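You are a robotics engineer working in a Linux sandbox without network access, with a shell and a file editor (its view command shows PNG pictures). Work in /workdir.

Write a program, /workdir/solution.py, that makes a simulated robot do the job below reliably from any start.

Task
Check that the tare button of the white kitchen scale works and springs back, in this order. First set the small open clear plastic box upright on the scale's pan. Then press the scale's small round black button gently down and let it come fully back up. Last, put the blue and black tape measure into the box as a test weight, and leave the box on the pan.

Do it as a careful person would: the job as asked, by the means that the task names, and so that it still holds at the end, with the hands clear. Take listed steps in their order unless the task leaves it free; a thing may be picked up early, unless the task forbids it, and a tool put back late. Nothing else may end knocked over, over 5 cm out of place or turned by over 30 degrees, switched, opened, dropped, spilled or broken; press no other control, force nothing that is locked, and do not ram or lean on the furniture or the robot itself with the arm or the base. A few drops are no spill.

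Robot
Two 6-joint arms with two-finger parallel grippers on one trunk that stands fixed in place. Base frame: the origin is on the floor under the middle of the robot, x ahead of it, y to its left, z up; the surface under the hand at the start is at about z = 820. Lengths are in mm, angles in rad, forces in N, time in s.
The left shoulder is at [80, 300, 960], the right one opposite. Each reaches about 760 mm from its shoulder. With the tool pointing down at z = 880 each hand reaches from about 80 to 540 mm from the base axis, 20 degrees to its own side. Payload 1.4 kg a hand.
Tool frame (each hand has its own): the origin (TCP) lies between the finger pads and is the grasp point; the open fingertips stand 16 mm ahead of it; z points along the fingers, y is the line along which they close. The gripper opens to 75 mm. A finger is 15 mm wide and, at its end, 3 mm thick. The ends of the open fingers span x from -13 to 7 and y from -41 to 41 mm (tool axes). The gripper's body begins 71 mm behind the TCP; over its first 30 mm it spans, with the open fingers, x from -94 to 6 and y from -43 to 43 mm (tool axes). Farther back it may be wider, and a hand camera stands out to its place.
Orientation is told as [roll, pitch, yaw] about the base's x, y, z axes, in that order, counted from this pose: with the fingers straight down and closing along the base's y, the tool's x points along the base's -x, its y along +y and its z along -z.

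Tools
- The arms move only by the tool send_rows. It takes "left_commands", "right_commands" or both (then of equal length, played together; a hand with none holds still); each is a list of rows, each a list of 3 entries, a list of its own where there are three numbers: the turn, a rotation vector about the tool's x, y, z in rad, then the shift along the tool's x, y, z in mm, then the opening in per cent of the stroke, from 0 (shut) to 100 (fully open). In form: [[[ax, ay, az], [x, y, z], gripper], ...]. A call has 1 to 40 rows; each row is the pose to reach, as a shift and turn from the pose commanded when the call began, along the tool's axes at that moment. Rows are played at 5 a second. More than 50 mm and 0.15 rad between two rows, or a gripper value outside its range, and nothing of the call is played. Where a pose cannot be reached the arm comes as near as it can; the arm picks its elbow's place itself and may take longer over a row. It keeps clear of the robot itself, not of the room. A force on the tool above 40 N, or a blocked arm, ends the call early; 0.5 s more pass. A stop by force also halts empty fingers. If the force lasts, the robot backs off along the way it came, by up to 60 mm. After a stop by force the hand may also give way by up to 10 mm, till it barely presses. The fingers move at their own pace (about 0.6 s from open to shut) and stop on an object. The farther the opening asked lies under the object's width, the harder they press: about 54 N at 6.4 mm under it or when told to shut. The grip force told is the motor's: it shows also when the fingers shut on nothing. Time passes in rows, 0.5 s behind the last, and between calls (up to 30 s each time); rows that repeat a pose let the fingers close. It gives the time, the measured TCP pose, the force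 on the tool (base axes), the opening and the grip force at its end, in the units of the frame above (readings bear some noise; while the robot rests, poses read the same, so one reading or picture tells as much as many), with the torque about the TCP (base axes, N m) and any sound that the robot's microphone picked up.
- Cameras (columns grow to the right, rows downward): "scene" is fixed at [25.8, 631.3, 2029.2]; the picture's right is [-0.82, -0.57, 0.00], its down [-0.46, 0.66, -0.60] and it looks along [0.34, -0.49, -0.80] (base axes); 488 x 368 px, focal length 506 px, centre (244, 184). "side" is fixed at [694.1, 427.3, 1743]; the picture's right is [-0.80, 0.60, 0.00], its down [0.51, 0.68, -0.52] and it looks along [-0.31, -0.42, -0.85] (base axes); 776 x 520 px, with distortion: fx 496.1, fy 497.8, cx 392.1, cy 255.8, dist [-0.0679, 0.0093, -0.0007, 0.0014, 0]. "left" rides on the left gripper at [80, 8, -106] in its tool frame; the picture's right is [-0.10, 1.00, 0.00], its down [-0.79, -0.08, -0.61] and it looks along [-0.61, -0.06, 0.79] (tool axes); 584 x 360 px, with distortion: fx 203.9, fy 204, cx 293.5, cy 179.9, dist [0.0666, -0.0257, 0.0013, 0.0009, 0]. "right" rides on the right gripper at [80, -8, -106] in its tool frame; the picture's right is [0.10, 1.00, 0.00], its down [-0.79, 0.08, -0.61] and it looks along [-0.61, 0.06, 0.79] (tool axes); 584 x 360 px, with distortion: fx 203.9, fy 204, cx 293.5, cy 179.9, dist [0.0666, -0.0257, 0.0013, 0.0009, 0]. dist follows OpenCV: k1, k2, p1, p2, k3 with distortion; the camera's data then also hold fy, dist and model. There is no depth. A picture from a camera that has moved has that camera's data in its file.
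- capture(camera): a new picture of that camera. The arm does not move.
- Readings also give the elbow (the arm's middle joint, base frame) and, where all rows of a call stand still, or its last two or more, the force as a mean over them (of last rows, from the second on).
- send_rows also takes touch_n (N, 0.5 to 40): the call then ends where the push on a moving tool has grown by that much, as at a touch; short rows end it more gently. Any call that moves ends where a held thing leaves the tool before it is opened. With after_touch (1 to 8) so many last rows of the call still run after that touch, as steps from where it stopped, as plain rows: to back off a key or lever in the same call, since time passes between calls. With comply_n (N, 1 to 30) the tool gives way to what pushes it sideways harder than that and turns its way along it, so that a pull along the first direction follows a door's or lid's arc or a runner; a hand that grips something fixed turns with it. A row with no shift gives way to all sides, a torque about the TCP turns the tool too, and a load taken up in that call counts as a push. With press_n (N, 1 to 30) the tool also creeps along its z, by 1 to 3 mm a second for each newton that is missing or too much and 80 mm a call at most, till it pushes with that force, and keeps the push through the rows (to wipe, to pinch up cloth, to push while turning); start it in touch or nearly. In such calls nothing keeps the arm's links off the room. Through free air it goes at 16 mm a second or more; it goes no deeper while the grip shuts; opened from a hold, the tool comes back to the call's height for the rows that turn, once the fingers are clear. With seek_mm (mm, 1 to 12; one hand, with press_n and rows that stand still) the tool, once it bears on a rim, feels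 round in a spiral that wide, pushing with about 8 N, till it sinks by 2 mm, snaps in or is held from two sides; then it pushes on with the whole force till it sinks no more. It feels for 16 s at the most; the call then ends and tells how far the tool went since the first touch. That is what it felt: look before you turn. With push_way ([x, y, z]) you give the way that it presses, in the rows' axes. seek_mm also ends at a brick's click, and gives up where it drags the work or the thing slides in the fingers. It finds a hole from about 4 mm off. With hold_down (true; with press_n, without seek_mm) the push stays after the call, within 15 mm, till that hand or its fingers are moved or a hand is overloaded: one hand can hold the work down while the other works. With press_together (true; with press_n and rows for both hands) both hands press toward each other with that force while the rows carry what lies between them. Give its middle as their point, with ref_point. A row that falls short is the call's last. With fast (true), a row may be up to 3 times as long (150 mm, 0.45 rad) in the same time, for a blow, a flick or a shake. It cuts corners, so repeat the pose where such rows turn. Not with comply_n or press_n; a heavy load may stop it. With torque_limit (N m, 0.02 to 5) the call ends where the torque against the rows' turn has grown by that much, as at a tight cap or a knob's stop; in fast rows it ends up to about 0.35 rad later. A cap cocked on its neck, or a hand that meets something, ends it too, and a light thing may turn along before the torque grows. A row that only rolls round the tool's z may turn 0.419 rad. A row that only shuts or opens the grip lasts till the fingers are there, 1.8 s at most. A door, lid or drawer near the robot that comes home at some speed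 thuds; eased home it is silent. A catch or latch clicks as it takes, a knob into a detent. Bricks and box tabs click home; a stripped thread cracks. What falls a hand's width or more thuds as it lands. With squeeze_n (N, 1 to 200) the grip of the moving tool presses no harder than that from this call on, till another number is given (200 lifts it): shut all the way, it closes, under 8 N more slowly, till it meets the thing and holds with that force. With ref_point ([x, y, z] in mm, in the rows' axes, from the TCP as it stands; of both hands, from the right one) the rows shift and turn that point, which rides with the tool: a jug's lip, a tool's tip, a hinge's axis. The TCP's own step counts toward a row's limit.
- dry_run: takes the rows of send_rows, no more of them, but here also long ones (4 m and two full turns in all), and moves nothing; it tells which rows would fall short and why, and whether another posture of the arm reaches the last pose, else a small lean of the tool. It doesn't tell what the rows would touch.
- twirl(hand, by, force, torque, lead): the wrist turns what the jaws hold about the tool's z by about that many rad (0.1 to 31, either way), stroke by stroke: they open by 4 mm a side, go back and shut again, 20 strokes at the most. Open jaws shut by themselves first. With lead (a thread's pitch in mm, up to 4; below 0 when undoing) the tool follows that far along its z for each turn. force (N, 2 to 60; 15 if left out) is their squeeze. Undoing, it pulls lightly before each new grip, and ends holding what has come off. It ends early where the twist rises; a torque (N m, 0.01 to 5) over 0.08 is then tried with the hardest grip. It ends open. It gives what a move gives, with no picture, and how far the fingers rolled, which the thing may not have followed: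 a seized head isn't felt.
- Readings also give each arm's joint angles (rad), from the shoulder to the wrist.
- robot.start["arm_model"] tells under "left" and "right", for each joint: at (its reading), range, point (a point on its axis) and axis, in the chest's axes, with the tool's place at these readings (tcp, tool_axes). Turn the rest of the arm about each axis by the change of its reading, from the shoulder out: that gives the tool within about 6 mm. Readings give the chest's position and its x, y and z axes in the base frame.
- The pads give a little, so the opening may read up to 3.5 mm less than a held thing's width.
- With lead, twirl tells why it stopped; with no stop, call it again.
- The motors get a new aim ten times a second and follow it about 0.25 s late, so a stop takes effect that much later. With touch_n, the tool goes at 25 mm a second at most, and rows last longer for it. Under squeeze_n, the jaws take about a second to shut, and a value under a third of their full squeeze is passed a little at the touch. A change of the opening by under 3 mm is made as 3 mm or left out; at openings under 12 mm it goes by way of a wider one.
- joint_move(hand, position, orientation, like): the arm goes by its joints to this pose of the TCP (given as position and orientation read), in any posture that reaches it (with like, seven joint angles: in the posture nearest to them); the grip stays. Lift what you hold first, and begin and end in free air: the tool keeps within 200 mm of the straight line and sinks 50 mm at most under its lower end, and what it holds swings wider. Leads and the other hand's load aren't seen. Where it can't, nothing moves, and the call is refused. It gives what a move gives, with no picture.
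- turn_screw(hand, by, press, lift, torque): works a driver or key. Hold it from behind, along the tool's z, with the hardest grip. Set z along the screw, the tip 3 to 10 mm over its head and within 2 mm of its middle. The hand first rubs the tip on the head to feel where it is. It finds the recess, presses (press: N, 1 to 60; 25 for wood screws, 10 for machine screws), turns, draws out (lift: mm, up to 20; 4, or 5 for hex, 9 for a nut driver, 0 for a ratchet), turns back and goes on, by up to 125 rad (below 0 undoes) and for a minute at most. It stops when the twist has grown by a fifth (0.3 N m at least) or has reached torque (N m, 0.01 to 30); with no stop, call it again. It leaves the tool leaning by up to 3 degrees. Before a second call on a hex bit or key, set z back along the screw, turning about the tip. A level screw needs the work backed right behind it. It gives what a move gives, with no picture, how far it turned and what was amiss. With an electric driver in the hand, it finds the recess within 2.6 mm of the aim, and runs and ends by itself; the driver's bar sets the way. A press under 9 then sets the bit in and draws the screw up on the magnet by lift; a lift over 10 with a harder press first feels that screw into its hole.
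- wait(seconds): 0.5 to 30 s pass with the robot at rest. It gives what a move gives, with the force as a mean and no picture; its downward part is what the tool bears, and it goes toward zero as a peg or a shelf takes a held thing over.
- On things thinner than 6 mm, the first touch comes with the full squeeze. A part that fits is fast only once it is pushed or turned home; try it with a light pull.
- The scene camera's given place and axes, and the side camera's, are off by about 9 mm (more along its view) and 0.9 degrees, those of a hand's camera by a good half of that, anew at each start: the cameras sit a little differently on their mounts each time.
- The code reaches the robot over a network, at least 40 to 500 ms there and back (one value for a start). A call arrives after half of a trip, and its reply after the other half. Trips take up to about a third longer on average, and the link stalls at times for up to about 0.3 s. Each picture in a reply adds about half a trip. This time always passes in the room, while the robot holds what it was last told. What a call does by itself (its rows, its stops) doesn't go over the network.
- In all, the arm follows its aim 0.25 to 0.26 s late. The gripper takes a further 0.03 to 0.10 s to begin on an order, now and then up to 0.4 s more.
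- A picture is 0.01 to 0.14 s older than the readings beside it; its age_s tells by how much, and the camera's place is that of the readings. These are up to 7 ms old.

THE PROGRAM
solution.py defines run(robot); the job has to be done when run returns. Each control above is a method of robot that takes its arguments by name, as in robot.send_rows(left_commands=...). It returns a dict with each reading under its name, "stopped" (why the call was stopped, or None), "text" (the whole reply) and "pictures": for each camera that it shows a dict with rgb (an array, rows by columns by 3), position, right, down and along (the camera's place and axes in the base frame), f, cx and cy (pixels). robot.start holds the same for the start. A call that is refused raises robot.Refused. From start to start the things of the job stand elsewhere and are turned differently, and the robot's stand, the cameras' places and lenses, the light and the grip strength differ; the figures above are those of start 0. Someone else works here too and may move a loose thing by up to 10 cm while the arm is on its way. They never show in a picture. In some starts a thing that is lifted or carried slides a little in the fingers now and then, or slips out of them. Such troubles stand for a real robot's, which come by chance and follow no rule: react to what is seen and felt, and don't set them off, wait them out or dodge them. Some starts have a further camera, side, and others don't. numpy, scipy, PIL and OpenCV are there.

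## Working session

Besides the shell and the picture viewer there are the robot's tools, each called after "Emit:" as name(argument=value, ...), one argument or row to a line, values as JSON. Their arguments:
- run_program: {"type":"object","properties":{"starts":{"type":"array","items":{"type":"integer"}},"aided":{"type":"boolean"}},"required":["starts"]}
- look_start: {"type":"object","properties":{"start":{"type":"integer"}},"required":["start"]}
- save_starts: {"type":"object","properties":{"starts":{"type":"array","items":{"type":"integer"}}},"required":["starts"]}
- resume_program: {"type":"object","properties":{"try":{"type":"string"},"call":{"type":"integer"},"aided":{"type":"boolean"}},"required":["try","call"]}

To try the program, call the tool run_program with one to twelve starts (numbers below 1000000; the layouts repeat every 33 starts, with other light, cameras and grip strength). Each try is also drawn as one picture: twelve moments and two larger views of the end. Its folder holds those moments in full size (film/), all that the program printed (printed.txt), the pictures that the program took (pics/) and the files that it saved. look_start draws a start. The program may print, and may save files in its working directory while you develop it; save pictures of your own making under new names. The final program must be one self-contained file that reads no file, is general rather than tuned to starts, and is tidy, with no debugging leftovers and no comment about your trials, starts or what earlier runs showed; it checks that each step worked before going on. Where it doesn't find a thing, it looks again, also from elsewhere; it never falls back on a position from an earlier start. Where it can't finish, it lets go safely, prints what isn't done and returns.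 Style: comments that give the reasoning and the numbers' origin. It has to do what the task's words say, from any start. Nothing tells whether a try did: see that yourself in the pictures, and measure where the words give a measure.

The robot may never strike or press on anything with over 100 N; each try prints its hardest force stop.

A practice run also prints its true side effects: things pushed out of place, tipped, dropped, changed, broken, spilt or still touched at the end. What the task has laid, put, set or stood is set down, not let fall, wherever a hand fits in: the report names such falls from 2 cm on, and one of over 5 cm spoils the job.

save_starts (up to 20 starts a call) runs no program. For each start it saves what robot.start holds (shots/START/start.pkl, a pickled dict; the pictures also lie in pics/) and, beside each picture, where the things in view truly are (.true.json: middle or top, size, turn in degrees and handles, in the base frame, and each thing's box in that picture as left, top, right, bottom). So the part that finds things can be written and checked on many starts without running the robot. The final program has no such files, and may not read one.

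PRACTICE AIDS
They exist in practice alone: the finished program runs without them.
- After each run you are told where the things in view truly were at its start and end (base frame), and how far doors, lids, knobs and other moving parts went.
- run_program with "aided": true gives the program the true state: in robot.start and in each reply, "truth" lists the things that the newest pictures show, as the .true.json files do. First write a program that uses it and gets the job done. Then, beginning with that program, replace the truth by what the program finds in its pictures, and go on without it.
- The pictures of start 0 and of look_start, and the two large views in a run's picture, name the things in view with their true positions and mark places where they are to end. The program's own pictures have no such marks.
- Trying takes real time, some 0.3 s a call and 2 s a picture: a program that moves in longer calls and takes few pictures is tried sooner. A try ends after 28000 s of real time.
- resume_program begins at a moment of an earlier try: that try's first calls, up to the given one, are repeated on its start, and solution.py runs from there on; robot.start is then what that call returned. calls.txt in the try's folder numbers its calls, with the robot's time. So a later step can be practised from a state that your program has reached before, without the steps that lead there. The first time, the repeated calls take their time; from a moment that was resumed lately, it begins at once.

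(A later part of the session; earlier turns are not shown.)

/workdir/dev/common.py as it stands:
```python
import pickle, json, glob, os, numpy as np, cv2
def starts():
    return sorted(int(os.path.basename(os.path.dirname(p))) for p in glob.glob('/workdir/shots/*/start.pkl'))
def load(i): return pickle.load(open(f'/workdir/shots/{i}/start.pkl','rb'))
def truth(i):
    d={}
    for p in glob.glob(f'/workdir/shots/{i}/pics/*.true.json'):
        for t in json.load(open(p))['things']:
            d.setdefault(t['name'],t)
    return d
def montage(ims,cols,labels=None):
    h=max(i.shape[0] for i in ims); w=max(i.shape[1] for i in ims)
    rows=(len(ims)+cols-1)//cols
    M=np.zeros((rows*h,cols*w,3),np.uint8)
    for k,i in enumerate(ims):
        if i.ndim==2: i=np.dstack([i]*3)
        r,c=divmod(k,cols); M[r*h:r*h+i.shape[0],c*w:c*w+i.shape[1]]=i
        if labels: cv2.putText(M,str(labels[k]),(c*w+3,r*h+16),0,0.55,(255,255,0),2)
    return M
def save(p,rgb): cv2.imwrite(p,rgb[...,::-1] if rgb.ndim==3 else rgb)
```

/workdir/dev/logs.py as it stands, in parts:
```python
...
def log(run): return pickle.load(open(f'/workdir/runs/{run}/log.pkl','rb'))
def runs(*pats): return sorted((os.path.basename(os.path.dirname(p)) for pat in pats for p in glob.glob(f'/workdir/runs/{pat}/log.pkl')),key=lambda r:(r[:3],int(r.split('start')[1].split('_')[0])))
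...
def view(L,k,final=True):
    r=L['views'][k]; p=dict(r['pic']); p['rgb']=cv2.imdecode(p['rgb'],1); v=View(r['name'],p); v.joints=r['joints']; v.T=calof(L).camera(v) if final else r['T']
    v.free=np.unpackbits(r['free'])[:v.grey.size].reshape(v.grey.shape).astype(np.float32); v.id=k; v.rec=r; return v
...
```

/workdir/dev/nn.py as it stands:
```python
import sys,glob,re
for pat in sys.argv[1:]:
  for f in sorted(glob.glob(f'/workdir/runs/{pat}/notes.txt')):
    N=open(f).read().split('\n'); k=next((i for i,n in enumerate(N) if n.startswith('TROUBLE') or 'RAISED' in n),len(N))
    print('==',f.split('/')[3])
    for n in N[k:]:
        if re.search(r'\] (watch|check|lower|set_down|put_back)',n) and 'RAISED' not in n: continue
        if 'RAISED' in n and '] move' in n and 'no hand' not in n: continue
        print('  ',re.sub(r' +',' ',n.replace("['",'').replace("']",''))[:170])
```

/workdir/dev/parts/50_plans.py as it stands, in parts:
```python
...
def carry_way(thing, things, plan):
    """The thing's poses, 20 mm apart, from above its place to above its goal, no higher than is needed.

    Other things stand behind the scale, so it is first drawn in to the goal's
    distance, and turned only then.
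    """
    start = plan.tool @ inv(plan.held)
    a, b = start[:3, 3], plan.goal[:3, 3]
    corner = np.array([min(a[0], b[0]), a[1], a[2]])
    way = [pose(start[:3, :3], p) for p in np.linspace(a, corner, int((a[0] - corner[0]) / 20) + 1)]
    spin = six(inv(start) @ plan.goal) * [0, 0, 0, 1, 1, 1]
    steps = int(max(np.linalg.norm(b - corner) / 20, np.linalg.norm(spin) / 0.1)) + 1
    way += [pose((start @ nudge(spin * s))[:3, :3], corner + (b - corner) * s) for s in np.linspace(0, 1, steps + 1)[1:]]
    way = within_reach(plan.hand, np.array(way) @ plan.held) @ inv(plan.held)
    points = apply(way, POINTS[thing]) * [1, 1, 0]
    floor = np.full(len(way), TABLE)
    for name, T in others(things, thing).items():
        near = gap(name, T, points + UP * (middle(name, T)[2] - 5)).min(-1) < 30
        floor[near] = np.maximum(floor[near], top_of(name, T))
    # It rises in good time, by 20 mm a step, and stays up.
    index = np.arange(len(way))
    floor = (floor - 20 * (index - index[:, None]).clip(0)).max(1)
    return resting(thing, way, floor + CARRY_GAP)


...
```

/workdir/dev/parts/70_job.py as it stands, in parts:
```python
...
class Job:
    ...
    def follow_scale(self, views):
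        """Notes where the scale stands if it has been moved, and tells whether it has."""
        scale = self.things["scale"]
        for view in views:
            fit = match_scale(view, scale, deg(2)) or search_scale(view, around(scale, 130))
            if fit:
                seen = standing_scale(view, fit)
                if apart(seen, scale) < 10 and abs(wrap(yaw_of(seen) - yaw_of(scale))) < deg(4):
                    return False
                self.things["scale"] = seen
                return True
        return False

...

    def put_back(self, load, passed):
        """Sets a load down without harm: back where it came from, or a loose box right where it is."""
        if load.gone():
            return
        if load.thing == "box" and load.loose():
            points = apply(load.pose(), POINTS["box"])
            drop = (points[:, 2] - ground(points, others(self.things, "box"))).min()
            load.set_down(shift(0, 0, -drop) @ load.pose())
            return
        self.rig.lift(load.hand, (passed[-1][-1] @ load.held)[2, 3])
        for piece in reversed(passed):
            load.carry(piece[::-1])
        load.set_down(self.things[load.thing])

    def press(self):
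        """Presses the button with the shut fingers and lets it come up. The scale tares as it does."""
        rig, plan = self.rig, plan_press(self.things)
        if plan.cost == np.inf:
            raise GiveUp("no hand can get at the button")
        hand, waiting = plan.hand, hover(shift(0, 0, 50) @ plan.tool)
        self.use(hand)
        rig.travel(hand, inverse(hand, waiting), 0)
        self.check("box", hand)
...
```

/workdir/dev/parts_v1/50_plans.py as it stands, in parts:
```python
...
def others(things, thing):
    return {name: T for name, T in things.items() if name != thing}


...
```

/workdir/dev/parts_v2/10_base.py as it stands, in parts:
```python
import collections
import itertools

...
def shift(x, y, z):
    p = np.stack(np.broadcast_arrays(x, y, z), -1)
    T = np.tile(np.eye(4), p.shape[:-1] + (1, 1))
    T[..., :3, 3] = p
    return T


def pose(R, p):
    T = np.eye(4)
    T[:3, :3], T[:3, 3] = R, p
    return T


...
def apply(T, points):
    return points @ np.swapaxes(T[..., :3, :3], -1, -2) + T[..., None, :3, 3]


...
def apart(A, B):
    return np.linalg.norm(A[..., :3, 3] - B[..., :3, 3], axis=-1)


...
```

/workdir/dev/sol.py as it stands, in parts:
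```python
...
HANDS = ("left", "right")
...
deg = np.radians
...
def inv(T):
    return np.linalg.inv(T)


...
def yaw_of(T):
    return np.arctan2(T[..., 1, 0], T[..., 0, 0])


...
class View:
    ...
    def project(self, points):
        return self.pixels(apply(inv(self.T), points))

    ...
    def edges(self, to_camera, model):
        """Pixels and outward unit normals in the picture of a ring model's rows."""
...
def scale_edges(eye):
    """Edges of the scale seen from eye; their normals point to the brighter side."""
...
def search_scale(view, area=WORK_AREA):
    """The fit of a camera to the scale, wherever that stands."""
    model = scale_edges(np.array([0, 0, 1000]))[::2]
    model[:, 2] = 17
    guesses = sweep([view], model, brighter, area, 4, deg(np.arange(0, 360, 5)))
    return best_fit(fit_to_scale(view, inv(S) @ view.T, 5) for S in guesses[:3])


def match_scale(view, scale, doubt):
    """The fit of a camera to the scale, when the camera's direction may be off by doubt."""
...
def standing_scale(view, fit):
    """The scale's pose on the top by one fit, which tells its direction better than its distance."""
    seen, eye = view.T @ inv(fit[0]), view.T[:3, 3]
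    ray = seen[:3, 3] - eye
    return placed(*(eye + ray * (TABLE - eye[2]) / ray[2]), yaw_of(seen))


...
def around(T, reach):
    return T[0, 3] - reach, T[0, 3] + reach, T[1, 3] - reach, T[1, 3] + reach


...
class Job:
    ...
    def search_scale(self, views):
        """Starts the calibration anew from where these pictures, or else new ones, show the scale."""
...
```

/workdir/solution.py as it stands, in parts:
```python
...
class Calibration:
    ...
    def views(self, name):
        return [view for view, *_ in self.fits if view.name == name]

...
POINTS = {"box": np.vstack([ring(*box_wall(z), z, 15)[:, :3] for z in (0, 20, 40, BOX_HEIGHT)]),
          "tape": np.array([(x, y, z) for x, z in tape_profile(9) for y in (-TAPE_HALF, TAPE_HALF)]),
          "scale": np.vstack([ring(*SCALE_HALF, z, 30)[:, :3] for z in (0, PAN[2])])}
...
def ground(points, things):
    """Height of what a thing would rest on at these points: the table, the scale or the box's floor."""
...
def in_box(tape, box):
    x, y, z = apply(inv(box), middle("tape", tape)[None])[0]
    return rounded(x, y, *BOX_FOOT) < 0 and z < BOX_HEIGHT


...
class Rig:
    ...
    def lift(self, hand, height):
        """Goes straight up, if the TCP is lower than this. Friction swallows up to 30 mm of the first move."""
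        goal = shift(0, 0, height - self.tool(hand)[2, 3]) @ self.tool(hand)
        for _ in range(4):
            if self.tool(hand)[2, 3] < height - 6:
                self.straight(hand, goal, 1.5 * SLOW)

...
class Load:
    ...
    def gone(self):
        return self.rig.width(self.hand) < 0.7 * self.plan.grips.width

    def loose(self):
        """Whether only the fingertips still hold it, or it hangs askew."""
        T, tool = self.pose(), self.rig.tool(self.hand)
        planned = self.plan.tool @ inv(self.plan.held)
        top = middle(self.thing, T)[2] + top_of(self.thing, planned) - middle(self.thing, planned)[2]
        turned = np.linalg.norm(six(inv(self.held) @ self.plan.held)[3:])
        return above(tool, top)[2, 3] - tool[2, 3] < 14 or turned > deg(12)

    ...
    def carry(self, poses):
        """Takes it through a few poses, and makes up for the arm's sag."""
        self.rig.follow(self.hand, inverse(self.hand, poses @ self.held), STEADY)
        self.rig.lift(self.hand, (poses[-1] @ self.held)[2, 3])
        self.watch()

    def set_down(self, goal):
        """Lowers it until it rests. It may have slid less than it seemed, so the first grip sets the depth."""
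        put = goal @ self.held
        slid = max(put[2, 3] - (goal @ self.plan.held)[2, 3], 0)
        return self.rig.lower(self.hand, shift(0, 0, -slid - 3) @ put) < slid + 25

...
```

```bash
cd /workdir/dev; python nn.py '018_start16500' '018_start198*' '018_start23112' | cut -c1-150; grep -h "watch" ../runs/018_start19801/notes.txt | cut -c1-170 | head -8;  grep -h "watch\|set_down\|lower" ../runs/018_start19809/notes.txt | cut -c1-170 | head -14
```

```text
== 018_start16500
   TROUBLE 5 [ 527.4 -107.3 895.1]
   [71 t182 v30] watch [] RAISED Setback('the box slipped out of the fingers')
   [75 t190 v30] inspect box True [ 522.8 -119.6 850.5] yaw 77 lean 0 true [ 523. -112. 850.] yaw -103.0 tilt 0
   [79 t200 v32] inspect tape True [547.1 335.4 853. ] yaw 105 lean 0 true [542. 339. 853.] yaw -75.0 tilt 1
   [84 t224 v34] take box cost 2.6 right tilt 41 lead 0 width 5.2 off [-1.6 0.5 -3.6]
   [112 t272 v46] check scale', 'right RAISED Setback('the scale seems to have been moved')
   [141 t313 v55] inspect box True [ 525.9 -126.4 850.5] yaw 76 lean 0 true [ 526. -117. 850.] yaw -104.0 tilt 0
   [145 t322 v57] inspect tape True [546.1 336.7 853. ] yaw 106 lean 0 true [542. 339. 853.] yaw -75.0 tilt 1
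   [150 t344 v59] take box cost 2.5 right tilt 41 lead 0 width 5.2 off [-0.2 -0.2 -2. ]
   [150 t344 v59] move box [512.3 65.3 869.1] yaw 100 lean 1 goal [514.5 67.4 868.5] yaw 100 lean 0
   [193 t415 v74] inspect box True [510.9 67.8 868.5] yaw 100 lean 0 true [511. 73. 868.] yaw -80.0 tilt 0
   [198 t433 v76] take tape cost 1.9 left tilt 41 lead 0 width 32.0 off [-1.1 -0.6 -1.1]
   [220 t469 v83] inspect box True [510.5 70.8 868.5] yaw 100 lean 0 true [511. 73. 868.] yaw -80.0 tilt 0
   [224 t477 v85] inspect tape True [525.3 333.5 853. ] yaw 107 lean 0 true [522. 335. 853.] yaw -72.0 tilt 1
   [228 t491 v87] take tape cost 1.9 left tilt 41 lead 0 width 32.2 off [-1.2 -1. -2.4]
   [228 t491 v87] move tape [512.1 69.5 875.3] yaw 100 lean 1 goal [510.5 70.8 875. ] yaw 100 lean 0
   [274 t563 v105] inspect box True [511.8 69.4 868.5] yaw 99 lean 0 true [511. 73. 868.] yaw -80.0 tilt 0
   [278 t575 v107] inspect tape True [512.2 68.2 875. ] yaw 100 lean 0 true [511. 72. 875.] yaw -80.0 tilt 1
== 018_start19801
   TROUBLE 6 [523.5 -74.2 898. ]
   [73 t235 v34] move box [526.6 20.9 869.9] yaw 9 lean 1 goal [522.3 19.9 868.5] yaw 9 lean 0
   [119 t312 v51] inspect box True [511.6 18.6 868.5] yaw 8 lean 0 true [508. 25. 868.] yaw -171.0 tilt 0
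   [124 t330 v53] take tape cost 0.6 left tilt 35 lead 0 width 31.6 off [-0.6 0.2 -2.6]
   [124 t330 v53] move tape [513.1 17.8 875.3] yaw 8 lean 0 goal [511.6 18.6 875. ] yaw 8 lean 0
   [168 t394 v71] inspect box True [514.7 19.8 868.5] yaw 8 lean 0 true [508. 25. 868.] yaw -171.0 tilt 0
   [172 t404 v73] inspect tape True [513. 19.7 875. ] yaw 12 lean 0 true [508. 25. 875.] yaw -171.0 tilt 1
== 018_start19809
   TROUBLE 6 [605.7 -38. 897.9]
   [123 t258 v47] inspect box True [ 625.6 -188.7 850.5] yaw 21 lean 0 true [ 615. -193. 850.] yaw -159.0 tilt 0
   [127 t264 v49] inspect tape True [474.2 348. 853. ] yaw 73 lean 0 true [470. 340. 853.] yaw -108.0 tilt 1
   [132 t279 v51] take box cost 4.0 right tilt 50 lead 0 width 5.8 off [ 0.1 0.4 -2.5]
   [132 t279 v51] move box [610.6 78.2 869.3] yaw 11 lean 1 goal [611.8 78.9 868.5] yaw 11 lean 0
   [177 t353 v68] inspect box True [615.5 76.2 868.5] yaw 11 lean 0 true [605. 68. 868.] yaw -170.0 tilt 0
   [182 t372 v70] take tape cost 2.4 left tilt 51 lead 0 width 31.8 off [-1.5 0.4 -3.3]
   [182 t372 v70] move tape [615.7 75.7 875.1] yaw 11 lean 0 goal [615.5 76.2 875. ] yaw 11 lean 0
   [227 t440 v88] inspect box True [614.1 78.6 868.5] yaw 11 lean 0 true [605. 69. 868.] yaw -170.0 tilt 0
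   [231 t452 v90] inspect tape True [616.3 76.8 875. ] yaw 15 lean 0 true [605. 65. 875.] yaw -170.0 tilt 1
== 018_start19813
   TROUBLE 6 [ 570. -203.1 899.2]
   [76 t207 v31] watch [] RAISED Setback('the box slipped out of the fingers')
   [79 t213 v31] inspect box True [ 565.2 -206.1 868.5] yaw 148 lean 0 true [ 571. -202. 864.] yaw -29.0 tilt 15
   [83 t222 v33] inspect tape True [496.9 179.6 853. ] yaw 93 lean 0 true [495. 182. 853.] yaw 95.0 tilt 1
   [88 t239 v35] take box cost 3.7 right tilt 26 lead 0 width 6.7 off [6.3 1.4 5.9]
   [88 t239 v35] move box [ 570.6 -103.1 869.3] yaw 139 lean 1 goal [ 570.8 -102.1 868.5] yaw 140 lean 0
   [122 t302 v48] inspect box True [ 572.9 -105.3 868.5] yaw 138 lean 0 true [ 571. -102. 868.] yaw -40.0 tilt 0
   [126 t310 v50] take tape cost 3.8 left tilt 56 lead 0 width 31.8 off [-1.1 -2.9 2.2]
   [126 t310 v50] move tape [ 575.7 -108.5 875.6] yaw 139 lean 1 goal [ 572.9 -105.3 875. ] yaw 138 lean 0
   [174 t394 v68] inspect box True [ 571.4 -105.2 868.5] yaw 142 lean 0 true [ 571. -102. 868.] yaw -40.0 tilt 0
   [179 t411 v70] inspect tape True [ 578.6 -108. 875. ] yaw 141 lean 0 true [ 576. -103. 875.] yaw 139.0 tilt 1
== 018_start23112
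   TROUBLE 7 [501. -31.2 897.6]
   [45 t135 v20] move box [523.3 28.5 870.5] yaw 100 lean 2 goal [518.2 22.7 868.5] yaw 100 lean 0
   [90 t213 v37] inspect box True [527.7 27.6 868.5] yaw 101 lean 0 true [528. 24. 868.] yaw 100.0 tilt 0
   [95 t231 v39] take tape cost 1.2 left tilt 40 lead 0 width 31.7 off [ 0.1 -0.4 -2.3]
   [116 t264 v48] put_back [] RAISED Setback('the left arm stopped: stopped in row 7 (left hand): the held thing left the tool; the commanded pose is 
   [119 t271 v48] inspect box True [526.8 26.7 868.5] yaw 100 lean 0 true [528. 24. 868.] yaw 100.0 tilt 0
   [123 t279 v50] inspect tape True [522.7 277.7 853. ] yaw 148 lean 0 true [527. 274. 853.] yaw -32.0 tilt 1
   [127 t294 v52] take tape cost 1.0 left tilt 45 lead 0 width 31.7 off [-0.1 0.8 -0.2]
   [148 t333 v59] inspect box True [526.7 25.8 868.5] yaw 101 lean 0 true [528. 24. 868.] yaw 100.0 tilt 0
   [152 t341 v61] inspect tape True [533. 249.8 853. ] yaw 145 lean 0 true [535. 244. 853.] yaw -37.0 tilt 1
   [156 t355 v63] take tape cost 1.0 left tilt 45 lead 0 width 31.7 off [-0.3 -1.1 -1.9]
   [156 t355 v63] move tape [530.1 22.8 876.1] yaw 101 lean 2 goal [526.7 25.8 875. ] yaw 101 lean 0
   [201 t428 v79] inspect box True [526.9 27.1 868.5] yaw 101 lean 0 true [528. 24. 868.] yaw 100.0 tilt 0
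   [205 t437 v81] inspect tape True [529.9 22.6 875. ] yaw 99 lean 0 true [531. 20. 875.] yaw -80.0 tilt 1
[91 t274 v40] watch [] w 5.5 [ 522.1 -224.4  876.4] yaw 52 lean 2 dz 0.0 loose False true [ 525. -215.  877.] yaw -126.0 tilt 3
[93 t276 v41] watch [] w 5.5 [ 523.7 -189.   884.3] yaw 46 lean 0 dz 0.0 loose False true [ 525. -180.  885.] yaw -133.0 tilt 1
[95 t279 v42] watch [] w 5.5 [ 522.2 -148.6  900.8] yaw 39 lean 1 dz 0.0 loose False true [ 523. -140.  901.] yaw -139.0 tilt 0
[97 t281 v43] watch [] w 5.5 [ 525.9 -109.1  902.2] yaw 33 lean 4 dz -3.6 loose False true [ 524. -102.  897.] yaw -146.0 tilt 1
[101 t288 v44] watch [] w 7.4 [525.  -77.2 902. ] yaw 25 lean 5 dz -0.3 loose False true [510. -72. 867.] yaw -154.0 tilt 8
[103 t290 v45] watch [] w 7.0 [523.7 -37.2 872.6] yaw 19 lean 4 dz 27.4 loose False true [510. -37. 873.] yaw -160.0 tilt 5
[106 t294 v46] watch [] w 7.0 [518.8   5.7 895.6] yaw 13 lean 1 dz 27.4 loose False true [503.   8. 896.] yaw -167.0 tilt 3
[108 t297 v47] watch [] w 7.0 [522.2  19.8 896.7] yaw 9 lean 0 dz 27.4 loose False true [506.  23. 897.] yaw -171.0 tilt 2
[55 t157 v26] lower ['right'] left 0.7
[64 t176 v26] watch [] w 10.3 [ 587.4 -237.2  874.1] yaw 154 lean 3 dz 0.0 loose False true [ 570. -243.  870.] yaw 150.0 tilt 6
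[66 t179 v27] watch [] w 10.3 [ 600.  -195.7  884.5] yaw 156 lean 2 dz 3.9 loose False true [ 584. -203.  887.] yaw 153.0 tilt 2
[68 t181 v28] watch [] w 10.2 [ 601.9 -157.6  880.7] yaw 158 lean 0 dz 3.9 loose False true [ 586. -165.  882.] yaw 156.0 tilt 1
[70 t183 v29] watch [] w 10.2 [ 603.8 -118.3  878.8] yaw 161 lean 0 dz 3.9 loose False true [ 588. -126.  880.] yaw 158.0 tilt 1
[72 t186 v30] watch [] w 10.2 [605.6 -77.4 895.4] yaw 162 lean 0 dz 3.9 loose False true [590. -86. 896.] yaw 160.0 tilt 1
[76 t192 v31] watch [] w 4.3 [606.1 -39.6 896.6] yaw 164 lean 1 dz 7.1 loose False true [609.  -2. 877.] yaw -152.0 tilt 9
[78 t195 v32] watch [] w 4.3 [608.3  -1.9 896.7] yaw 167 lean 0 dz 7.1 loose False true [609.  35. 875.] yaw -150.0 tilt 8
[80 t197 v33] watch [] w 4.3 [610.   40.6 897.7] yaw 169 lean 0 dz 7.1 loose False true [610.  78. 876.] yaw -147.0 tilt 8
[82 t199 v34] watch [] w 4.3 [612.8  79.9 898.8] yaw 171 lean 1 dz 7.1 loose False true [611. 117. 876.] yaw -145.0 tilt 8
[86 t199 v38] lower ['right'] left 34.7
[86 t199 v38] set_down [] False
[93 t214 v38] watch [] w 4.3 [611.2  67.3 895.3] yaw 170 lean 0 dz 7.1 loose False true [609. 111. 877.] yaw -145.0 tilt 9
[95 t216 v39] watch [] w 4.3 [600.1  14.4 864.9] yaw 167 lean 6 dz 33.0 loose True true [601.  63. 876.] yaw -147.0 tilt 7
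```

```bash
cd /workdir/dev; export OMP_NUM_THREADS=1; cat > g11.py <<'E'
from logs import *
L=log('018_start16500'); S=L['scales'][-1]; print(S[:3,3],np.degrees(yaw_of(S)),L['things']['scale'][:3,3],np.degrees(yaw_of(L['things']['scale'])))
ims=[]
for k,r in enumerate(L['views']):
    if r['name'] not in HANDS and 40<k<52 and 'check' in r['stack']:
        v=view(L,k); fit=match_scale(v,S,deg(2)); f2=fit or search_scale(v,around(S,130))
        print(k,v.name,fit is not None,f2 and (f2[2].round(2),(inv(S)@standing_scale(v,f2))[:2,3],np.degrees(yaw_of(inv(S)@standing_scale(v,f2)))))
        im=v.rgb.copy(); im[v.free<.5]//=2
        if f2:
            for q in v.edges(inv(f2[0]),scale_edges(f2[0][:3,3]))[0]: cv2.circle(im,tuple(q.round().astype(int).tolist()),0,(255,0,0),-1)
        c=v.project(S[None,:3,3])[0].astype(int); ims.append(cv2.resize(im[max(c[1]-70,0):c[1]+70,max(c[0]-70,0):c[0]+70],None,fx=3,fy=3))
save('m0.png',montage(ims,3))
E
python g11.py
```

```text
[509.5  65.  820. ] -0.5562225996824972 [507.3  64.2 820. ] -0.9315572488746633
47 scene True (np.float64(0.84), array([-13.1,   2.4]), np.float64(0.3062172707289935))
48 side True (np.float64(0.69), array([-0. , -0.5]), np.float64(-0.08512877059361598))
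```

View /workdir/dev/m0.png

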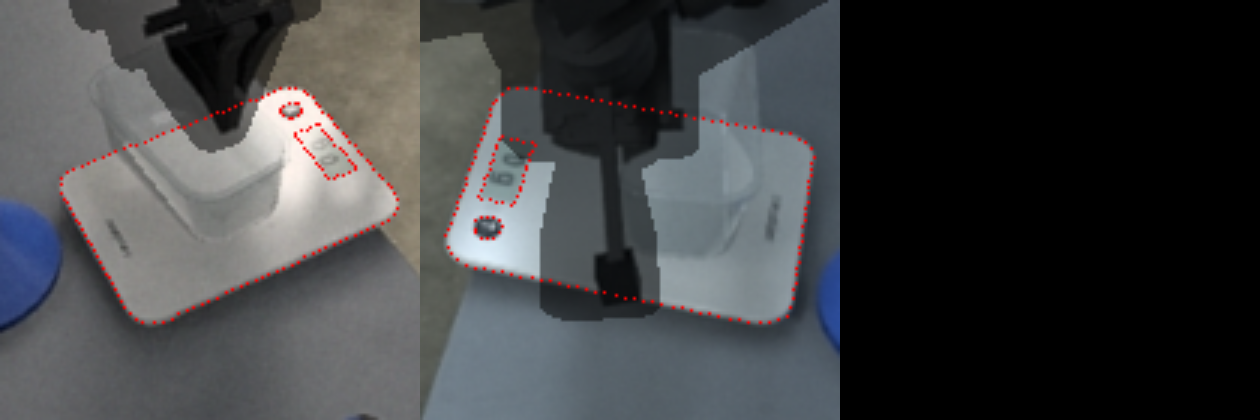

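```bash
cd /workdir/dev; export OMP_NUM_THREADS=1; cat > g12.py <<'E'
from logs import *
n=0
for r in runs('01[0-48]*','017*'):
    L=log(r); n+=1
    z=[k for k,e in L['error'].items() if np.abs(e).max()<1e-6]
    if z:
        print(r,z)
        for k in (0,1):
            v=view(L,k,False)
            if v.name in z: print('  search',search_scale(v) is not None,'match',(match_scale(v,L['scales'][-1],deg(2)) or [0,0,0])[2])
print(n)
E
python g12.py
```

```text
012_start31 ['side']
  search False match 0
018_start16500 ['scene']
  search False match 0
38
```

```bash
cd /workdir/dev; export OMP_NUM_THREADS=1; python - <<'E'
def rep(a,b,cnt=1):
    global s
    assert a in s,a
    s=s.replace(a,b,cnt)
p='parts/70_job.py'; s=open(p).read()
rep('''                seen = standing_scale(view, fit)
                if apart(seen, scale) < 10 and abs''','''                seen = standing_scale(view, fit)
                # A fixed camera that has missed the calibration is off by 0.9 degrees, which is 22 mm at the scale.
                tolerance = 10 if self.rig.cal.views(view.name) else 60
                if apart(seen, scale) < tolerance and abs''')
old=s[s.index('    def put_back'):s.index('    def press')]
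rep(old,'''    def put_back(self, load, passed):
        """Sets a load down without harm: back where it came from, or else right where it is.

        A loose box would tip on the way, while a loose tape measure only drops.
        """
        if not load.gone() and not (load.thing == "box" and load.loose()):
            with contextlib.suppress(Setback):
                self.rig.lift(load.hand, (passed[-1][-1] @ load.held)[2, 3])
                for piece in reversed(passed):
                    load.carry(piece[::-1])
        if not load.gone():
            points = apply(load.pose(), POINTS[load.thing])
            drop = (points[:, 2] - ground(points, others(self.things, load.thing))).min()
            load.set_down(shift(0, 0, -drop) @ load.pose())

''')
open(p,'w').write(s)
p='parts/50_plans.py'; s=open(p).read()
rep('''    for name, T in others(things, thing).items():
        near =''','''    for name, T in others(things, thing).items():
        if name == "tape" and in_box(T, start):
            continue  # it rides along
        near =''')
open(p,'w').write(s)
p='parts/10_base.py'; s=open(p).read()
rep('import collections\n','''"""Checks the tare button of a kitchen scale: box onto the pan, button pressed, tape measure into the box.

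The hands are first calibrated on pictures of the scale. From then on the
program looks at what stands where, does what is due next, and looks again, so
a thing that was moved or has slipped is just one more state to go on from.

Lengths are in mm, angles in rad and forces in N.
"""
import collections
import contextlib
''')
open(p,'w').write(s)
E
./build.sh log.py; python -c "
import ast;ast.parse(open('/workdir/solution.py').read())"; python t11.py | cut -c1-140 | head -4
```

```text
0 box 2.7 r tilt 46/46 side -8 at [ -9. -39.] yaw -80 spin 31 off [0. 0.] gap 60 99 n17 | tape 2.0 l tilt 41/40 side 10 at [0. 0.] yaw -80 s
1 box 1.4 r tilt 41/41 side -8 at [ -8. -39.] yaw 20 spin -35 off [0. 0.] gap 31 92 n13 | tape 0.7 l tilt 40/40 side 0 at [0. 0.] yaw 20 spi
2 box 3.0 r tilt 41/41 side -8 at [ 8. 39.] yaw 50 spin 0 off [0. 0.] gap 43 105 n14 | tape 2.5 r tilt 56/55 side -10 at [0. 0.] yaw 50 spin
3 box 7.1 r tilt 56/56 side -10 at [76. -6.] yaw -30 spin 48 off [-10.   0.] gap 217 246 n17 | tape 2.5 l tilt 60/60 side 0 at [0. 0.] yaw -
```

Emit:
run_program(
  starts=[200,201,202,203,204,205,206,207,208,209],
  aided=true,
)

```text
start 200: the program ran to its end; ended at 417 s after 177 calls; force stops 0; side effects: none; picture: runs/019_start200/film.png
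truly, at the start (base frame, mm): small lidded box middle [596.0, -310.0, 850.0], turned 50.0 degrees; kitchen scale pan top [618.0, -60.0, 838.0], turned -90.0 degrees; kitchen scale tare button middle [514.0, -115.0, 839.0], slid to -0.0 (shut 0.0, open 2.0); tape measure middle [580.0, 119.0, 853.0], turned -135.0 degrees; marker pen middle [570.0, 370.0, 829.0], turned 90.0 degrees; kitchen scale middle [600.0, -60.0, 829.0], turned -90.0 degrees; top packing chest drawer middle [635.0, -50.0, 644.0], slid to 0.0 (shut 0.0, open 368.0); glass storage jar middle [830.0, -260.0, 886.0], turned 90.0 degrees; lid middle [830.0, -260.0, 954.0], turned 90.0 degrees; wide funnel middle [790.0, -100.0, 857.0], turned 90.0 degrees; thread cone middle [845.0, 265.0, 879.0], turned 90.0 degrees
truly, at the end (base frame, mm): small lidded box middle [621.0, -59.0, 868.0], turned 50.0 degrees; kitchen scale pan top [618.0, -60.0, 838.0], turned -90.0 degrees; kitchen scale tare button middle [514.0, -115.0, 839.0], slid to -0.0 (shut 0.0, open 2.0); tape measure middle [619.0, -60.0, 875.0], turned -130.0 degrees; marker pen middle [570.0, 370.0, 829.0], turned 90.0 degrees
truly, parts that move: kitchen scale tare button slides from 0 (shut) to 2 (open) mm: -0 at the start, -0 to 2 on the way, -0 at the end; top packing chest drawer slides from 0 (shut) to 368 (open) mm: 0 at the start, 0 to 0 on the way, 0 at the end
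The tare button sprang back, and the display shows zero.
Done: the box is on the pan, tared, with the tape measure in it.

start 201: the program ran to its end; ended at 407 s after 176 calls; force stops 0; side effects: none; picture: runs/019_start201/film.png
truly, at the start (base frame, mm): small lidded box middle [636.0, -291.0, 850.0], turned 102.0 degrees; kitchen scale pan top [690.0, 20.0, 838.0], turned -90.0 degrees; kitchen scale tare button middle [586.0, -35.0, 839.0], slid to -0.0 (shut 0.0, open 2.0); tape measure middle [659.0, 264.0, 853.0], turned -146.0 degrees; marker pen middle [642.0, 450.0, 829.0], turned 90.0 degrees; kitchen scale middle [672.0, 20.0, 829.0], turned -90.0 degrees; top packing chest drawer middle [635.0, -50.0, 644.0], slid to 0.0 (shut 0.0, open 368.0); thread cone middle [845.0, 265.0, 879.0], turned 90.0 degrees
truly, at the end (base frame, mm): small lidded box middle [684.0, 7.0, 868.0], turned 151.0 degrees; kitchen scale pan top [690.0, 20.0, 838.0], turned -90.0 degrees; kitchen scale tare button middle [586.0, -35.0, 839.0], slid to -0.0 (shut 0.0, open 2.0); tape measure middle [673.0, 11.0, 875.0], turned 149.0 degrees; marker pen middle [642.0, 450.0, 829.0], turned 90.0 degrees
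truly, parts that move: kitchen scale tare button slides from 0 (shut) to 2 (open) mm: -0 at the start, -0 to 2 on the way, -0 at the end; top packing chest drawer slides from 0 (shut) to 368 (open) mm: 0 at the start, 0 to 0 on the way, 0 at the end
The tare button sprang back, and the display shows zero.
Done: the box is on the pan, tared, with the tape measure in it.

start 202: the program ran to its end; ended at 378 s after 177 calls; force stops 0; side effects: none; picture: runs/019_start202/film.png
truly, at the start (base frame, mm): small lidded box middle [573.0, -191.0, 850.0], turned -2.0 degrees; kitchen scale pan top [518.0, 42.0, 838.0], turned -90.0 degrees; kitchen scale tare button middle [414.0, -13.0, 839.0], slid to -0.0 (shut 0.0, open 2.0); tape measure middle [562.0, 198.0, 853.0], turned -97.0 degrees; marker pen middle [470.0, 472.0, 829.0], turned 90.0 degrees; kitchen scale middle [500.0, 42.0, 829.0], turned -90.0 degrees; thread cone middle [745.0, 315.0, 879.0], turned 90.0 degrees; glass storage jar middle [730.0, -158.0, 886.0], turned 90.0 degrees; lid middle [730.0, -158.0, 954.0], turned 90.0 degrees; thread cone middle [770.0, 230.0, 879.0], turned 90.0 degrees; desk lamp cord middle [779.0, -377.0, 848.0]; thread cone middle [770.0, 420.0, 879.0], turned 90.0 degrees; thread cone middle [745.0, 505.0, 879.0], turned 90.0 degrees; top packing chest drawer middle [535.0, 0.0, 644.0], slid to 0.0 (shut 0.0, open 368.0); wide funnel middle [690.0, 2.0, 857.0], turned 90.0 degrees; desk lamp middle [651.0, -610.0, 1048.0], turned -70.0 degrees
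truly, at the end (base frame, mm): small lidded box middle [519.0, 47.0, 868.0], turned -30.0 degrees; kitchen scale pan top [518.0, 42.0, 838.0], turned -90.0 degrees; kitchen scale tare button middle [414.0, -13.0, 839.0], slid to -0.0 (shut 0.0, open 2.0); tape measure middle [519.0, 47.0, 875.0], turned -32.0 degrees; marker pen middle [470.0, 472.0, 829.0], turned 90.0 degrees
truly, parts that move: kitchen scale tare button slides from 0 (shut) to 2 (open) mm: -0 at the start, -0 to 2 on the way, -0 at the end; top packing chest drawer slides from 0 (shut) to 368 (open) mm: 0 at the start, 0 to 0 on the way, 0 at the end; desk lamp switch slides from 0 (shut) to 2 (open) mm: -0 at the start, -0 to -0 on the way, -0 at the end
The tare button sprang back, and the display shows zero.
Done: the box is on the pan, tared, with the tape measure in it.

start 203: the program ran to its end; ended at 463 s after 195 calls; force stops 0; side effects: none; picture: runs/019_start203/film.png
truly, at the start (base frame, mm): small lidded box middle [591.0, -204.0, 850.0], turned -134.0 degrees; kitchen scale pan top [568.0, 29.0, 838.0], turned -90.0 degrees; kitchen scale tare button middle [464.0, -26.0, 839.0], slid to -0.0 (shut 0.0, open 2.0); tape measure middle [480.0, 195.0, 853.0], turned 3.0 degrees; marker pen middle [520.0, 459.0, 829.0], turned 90.0 degrees; kitchen scale middle [550.0, 29.0, 829.0], turned -90.0 degrees; top packing chest drawer middle [585.0, -100.0, 644.0], slid to 0.0 (shut 0.0, open 368.0); glass storage jar middle [780.0, -171.0, 886.0], turned 90.0 degrees; thread cone middle [795.0, 215.0, 879.0], turned 90.0 degrees; lid middle [780.0, -171.0, 954.0], turned 90.0 degrees; thread cone middle [795.0, 405.0, 879.0], turned 90.0 degrees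; thread cone middle [820.0, 320.0, 879.0], turned 90.0 degrees; wide funnel middle [740.0, -11.0, 857.0], turned 90.0 degrees
truly, at the end (base frame, mm): small lidded box middle [569.0, 35.0, 868.0], turned 169.0 degrees; kitchen scale pan top [568.0, 29.0, 838.0], turned -90.0 degrees; kitchen scale tare button middle [464.0, -26.0, 839.0], slid to -0.0 (shut 0.0, open 2.0); tape measure middle [571.0, 33.0, 875.0], turned -12.0 degrees; marker pen middle [520.0, 459.0, 829.0], turned 90.0 degrees
truly, parts that move: kitchen scale tare button slides from 0 (shut) to 2 (open) mm: -0 at the start, -0 to 2 on the way, -0 at the end; top packing chest drawer slides from 0 (shut) to 368 (open) mm: 0 at the start, 0 to 0 on the way, 0 at the end; desk lamp switch slides from 0 (shut) to 2 (open) mm: -0 at the start, -0 to -0 on the way, -0 at the end
Looking again, because the box seems to have been moved.
The tare button sprang back, and the display shows zero.
Done: the box is on the pan, tared, with the tape measure in it.

start 204: the program ran to its end; ended at 385 s after 189 calls; force stops 0; side effects: none; picture: runs/019_start204/film.png
truly, at the start (base frame, mm): small lidded box middle [526.0, -284.0, 850.0], turned 121.0 degrees; kitchen scale pan top [585.0, -30.0, 838.0], turned -90.0 degrees; kitchen scale tare button middle [481.0, -85.0, 839.0], slid to -0.0 (shut 0.0, open 2.0); tape measure middle [601.0, 309.0, 853.0], turned -70.0 degrees; marker pen middle [537.0, 400.0, 829.0], turned 90.0 degrees; kitchen scale middle [567.0, -30.0, 829.0], turned -90.0 degrees
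truly, at the end (base frame, mm): small lidded box middle [583.0, -32.0, 868.0], turned 150.0 degrees; kitchen scale pan top [585.0, -30.0, 838.0], turned -90.0 degrees; kitchen scale tare button middle [481.0, -85.0, 839.0], slid to -0.0 (shut 0.0, open 2.0); tape measure middle [588.0, -33.0, 875.0], turned -30.0 degrees; marker pen middle [537.0, 400.0, 829.0], turned 90.0 degrees
truly, parts that move: kitchen scale tare button slides from 0 (shut) to 2 (open) mm: -0 at the start, -0 to 2 on the way, -0 at the end; top packing chest drawer slides from 0 (shut) to 368 (open) mm: 0 at the start, 0 to 0 on the way, 0 at the end
The tare button sprang back, and the display shows zero.
Done: the box is on the pan, tared, with the tape measure in it.

start 205: the program ran to its end; ended at 367 s after 174 calls; force stops 0; side effects: none; picture: runs/019_start205/film.png
truly, at the start (base frame, mm): small lidded box middle [526.0, -282.0, 850.0], turned 154.0 degrees; kitchen scale pan top [518.0, -65.0, 838.0], turned -90.0 degrees; kitchen scale tare button middle [414.0, -120.0, 839.0], slid to -0.0 (shut 0.0, open 2.0); tape measure middle [567.0, 158.0, 853.0], turned -32.0 degrees; marker pen middle [470.0, 365.0, 829.0], turned 90.0 degrees; thread cone middle [745.0, 265.0, 879.0], turned 90.0 degrees; thread cone middle [770.0, 370.0, 879.0], turned 90.0 degrees; thread cone middle [745.0, 455.0, 879.0], turned 90.0 degrees; kitchen scale middle [500.0, -65.0, 829.0], turned -90.0 degrees; thread cone middle [770.0, 180.0, 879.0], turned 90.0 degrees; desk lamp middle [651.0, -660.0, 1048.0], turned -70.0 degrees; top packing chest drawer middle [535.0, -50.0, 644.0], slid to 0.0 (shut 0.0, open 368.0)
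truly, at the end (base frame, mm): small lidded box middle [520.0, -66.0, 868.0], turned 140.0 degrees; kitchen scale pan top [518.0, -65.0, 838.0], turned -90.0 degrees; kitchen scale tare button middle [414.0, -120.0, 839.0], slid to -0.0 (shut 0.0, open 2.0); tape measure middle [525.0, -71.0, 875.0], turned -38.0 degrees; marker pen middle [470.0, 365.0, 829.0], turned 90.0 degrees
truly, parts that move: kitchen scale tare button slides from 0 (shut) to 2 (open) mm: -0 at the start, -0 to 2 on the way, -0 at the end; top packing chest drawer slides from 0 (shut) to 368 (open) mm: 0 at the start, 0 to 0 on the way, 0 at the end; desk lamp switch slides from 0 (shut) to 2 (open) mm: -0 at the start, -0 to -0 on the way, -0 at the end
The tare button sprang back, and the display shows zero.
Done: the box is on the pan, tared, with the tape measure in it.

start 206: the program ran to its end; ended at 365 s after 177 calls; force stops 0; side effects: none; picture: runs/019_start206/film.png
truly, at the start (base frame, mm): small lidded box middle [581.0, -177.0, 850.0], turned 89.0 degrees; kitchen scale pan top [568.0, 75.0, 838.0], turned -90.0 degrees; kitchen scale tare button middle [464.0, 20.0, 839.0], slid to -0.0 (shut 0.0, open 2.0); tape measure middle [507.0, 330.0, 853.0], turned 70.0 degrees; marker pen middle [520.0, 505.0, 829.0], turned 90.0 degrees; kitchen scale middle [550.0, 75.0, 829.0], turned -90.0 degrees; top packing chest drawer middle [585.0, -50.0, 644.0], slid to 0.0 (shut 0.0, open 368.0); thread cone middle [795.0, 265.0, 879.0], turned 90.0 degrees; glass storage jar middle [780.0, -125.0, 886.0], turned 90.0 degrees; thread cone middle [795.0, 455.0, 879.0], turned 90.0 degrees; thread cone middle [820.0, 370.0, 879.0], turned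 90.0 degrees; lid middle [780.0, -125.0, 954.0], turned 90.0 degrees; wide funnel middle [740.0, 35.0, 857.0], turned 90.0 degrees; thread cone middle [820.0, 180.0, 879.0], turned 90.0 degrees; desk lamp cord middle [829.0, -427.0, 848.0]
truly, at the end (base frame, mm): small lidded box middle [572.0, 76.0, 868.0], turned 30.0 degrees; kitchen scale pan top [568.0, 75.0, 838.0], turned -90.0 degrees; kitchen scale tare button middle [464.0, 20.0, 839.0], slid to -0.0 (shut 0.0, open 2.0); tape measure middle [568.0, 72.0, 875.0], turned 30.0 degrees; marker pen middle [520.0, 505.0, 829.0], turned 90.0 degrees
truly, parts that move: kitchen scale tare button slides from 0 (shut) to 2 (open) mm: -0 at the start, -0 to 2 on the way, -0 at the end; top packing chest drawer slides from 0 (shut) to 368 (open) mm: 0 at the start, 0 to 0 on the way, 0 at the end
The tare button sprang back, and the display shows zero.
Done: the box is on the pan, tared, with the tape measure in it.

start 207: the program ran to its end; ended at 415 s after 179 calls; force stops 0; side effects: none; picture: runs/019_start207/film.png
truly, at the start (base frame, mm): small lidded box middle [589.0, -241.0, 850.0], turned 154.0 degrees; kitchen scale pan top [601.0, 70.0, 838.0], turned -90.0 degrees; kitchen scale tare button middle [497.0, 15.0, 839.0], slid to -0.0 (shut 0.0, open 2.0); tape measure middle [470.0, 340.0, 853.0], turned -108.0 degrees; marker pen middle [553.0, 500.0, 829.0], turned 90.0 degrees; kitchen scale middle [583.0, 70.0, 829.0], turned -90.0 degrees; thread cone middle [795.0, 315.0, 879.0], turned 90.0 degrees; top packing chest drawer middle [585.0, 0.0, 644.0], slid to 0.0 (shut 0.0, open 368.0); thread cone middle [820.0, 230.0, 879.0], turned 90.0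 degrees; thread cone middle [820.0, 420.0, 879.0], turned 90.0 degrees; desk lamp cord middle [829.0, -377.0, 848.0]; thread cone middle [795.0, 505.0, 879.0], turned 90.0 degrees
truly, at the end (base frame, mm): small lidded box middle [602.0, 68.0, 868.0], turned 167.0 degrees; kitchen scale pan top [601.0, 70.0, 838.0], turned -90.0 degrees; kitchen scale tare button middle [497.0, 15.0, 839.0], slid to -0.0 (shut 0.0, open 2.0); tape measure middle [608.0, 65.0, 875.0], turned 167.0 degrees; marker pen middle [553.0, 500.0, 829.0], turned 90.0 degrees
truly, parts that move: kitchen scale tare button slides from 0 (shut) to 2 (open) mm: -0 at the start, -0 to 2 on the way, -0 at the end; top packing chest drawer slides from 0 (shut) to 368 (open) mm: 0 at the start, 0 to 0 on the way, 0 at the end
The tare button sprang back, and the display shows zero.
Done: the box is on the pan, tared, with the tape measure in it.

start 208: the program ran to its end; ended at 464 s after 199 calls; force stops 0; side effects: none; picture: runs/019_start208/film.png
truly, at the start (base frame, mm): small lidded box middle [527.0, -269.0, 850.0], turned 18.0 degrees; kitchen scale pan top [568.0, -64.0, 838.0], turned -90.0 degrees; kitchen scale tare button middle [464.0, -119.0, 839.0], slid to -0.0 (shut 0.0, open 2.0); tape measure middle [503.0, 148.0, 853.0], turned -56.0 degrees; marker pen middle [520.0, 366.0, 829.0], turned 90.0 degrees; kitchen scale middle [550.0, -64.0, 829.0], turned -90.0 degrees; top packing chest drawer middle [585.0, -100.0, 644.0], slid to 0.0 (shut 0.0, open 368.0); glass storage jar middle [780.0, -264.0, 886.0], turned 90.0 degrees; lid middle [780.0, -264.0, 954.0], turned 90.0 degrees; wide funnel middle [740.0, -104.0, 857.0],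 turned 90.0 degrees; thread cone middle [795.0, 215.0, 879.0], turned 90.0 degrees; thread cone middle [795.0, 405.0, 879.0], turned 90.0 degrees; thread cone middle [820.0, 320.0, 879.0], turned 90.0 degrees
truly, at the end (base frame, mm): small lidded box middle [564.0, -66.0, 868.0], turned -31.0 degrees; kitchen scale pan top [568.0, -64.0, 838.0], turned -90.0 degrees; kitchen scale tare button middle [464.0, -119.0, 839.0], slid to -0.0 (shut 0.0, open 2.0); tape measure middle [564.0, -66.0, 875.0], turned -32.0 degrees; marker pen middle [520.0, 366.0, 829.0], turned 90.0 degrees
truly, parts that move: kitchen scale tare button slides from 0 (shut) to 2 (open) mm: -0 at the start, -0 to 2 on the way, -0 at the end; top packing chest drawer slides from 0 (shut) to 368 (open) mm: 0 at the start, 0 to 0 on the way, 0 at the end; desk lamp switch slides from 0 (shut) to 2 (open) mm: -0 at the start, -0 to -0 on the way, -0 at the end
Looking again, because the box seems to have been moved.
The tare button sprang back, and the display shows zero.
Done: the box is on the pan, tared, with the tape measure in it.

start 209: the program ran to its end; ended at 392 s after 184 calls; force stops 0; side effects: none; picture: runs/019_start209/film.png
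truly, at the start (base frame, mm): small lidded box middle [444.0, -190.0, 850.0], turned 5.0 degrees; kitchen scale pan top [518.0, 126.0, 838.0], turned -90.0 degrees; kitchen scale tare button middle [414.0, 71.0, 839.0], slid to -0.0 (shut 0.0, open 2.0); tape measure middle [628.0, 270.0, 853.0], turned -26.0 degrees; kitchen scale middle [500.0, 126.0, 829.0], turned -90.0 degrees; marker pen middle [470.0, 556.0, 829.0], turned 90.0 degrees; thread cone middle [745.0, 315.0, 879.0], turned 90.0 degrees; wide funnel middle [690.0, 86.0, 857.0], turned 90.0 degrees; thread cone middle [770.0, 230.0, 879.0], turned 90.0 degrees; thread cone middle [770.0, 420.0, 879.0], turned 90.0 degrees; desk lamp cord middle [779.0, -377.0, 848.0]; thread cone middle [745.0, 505.0, 879.0], turned 90.0 degrees; glass storage jar middle [730.0, -74.0, 886.0], turned 90.0 degrees; lid middle [730.0, -74.0, 954.0], turned 90.0 degrees; top packing chest drawer middle [535.0, 0.0, 644.0], slid to 0.0 (shut 0.0, open 368.0); desk lamp middle [651.0, -610.0, 1048.0], turned -70.0 degrees
truly, at the end (base frame, mm): small lidded box middle [514.0, 125.0, 868.0], turned 0.0 degrees; kitchen scale pan top [518.0, 126.0, 838.0], turned -90.0 degrees; kitchen scale tare button middle [414.0, 71.0, 839.0], slid to -0.0 (shut 0.0, open 2.0); tape measure middle [517.0, 124.0, 875.0], turned 0.0 degrees; marker pen middle [470.0, 556.0, 829.0], turned 90.0 degrees
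truly, parts that move: kitchen scale tare button slides from 0 (shut) to 2 (open) mm: -0 at the start, -0 to 2 on the way, -0 at the end; top packing chest drawer slides from 0 (shut) to 368 (open) mm: 0 at the start, 0 to 0 on the way, 0 at the end
The tare button sprang back, and the display shows zero.
Done: the box is on the pan, tared, with the tape measure in it.
```

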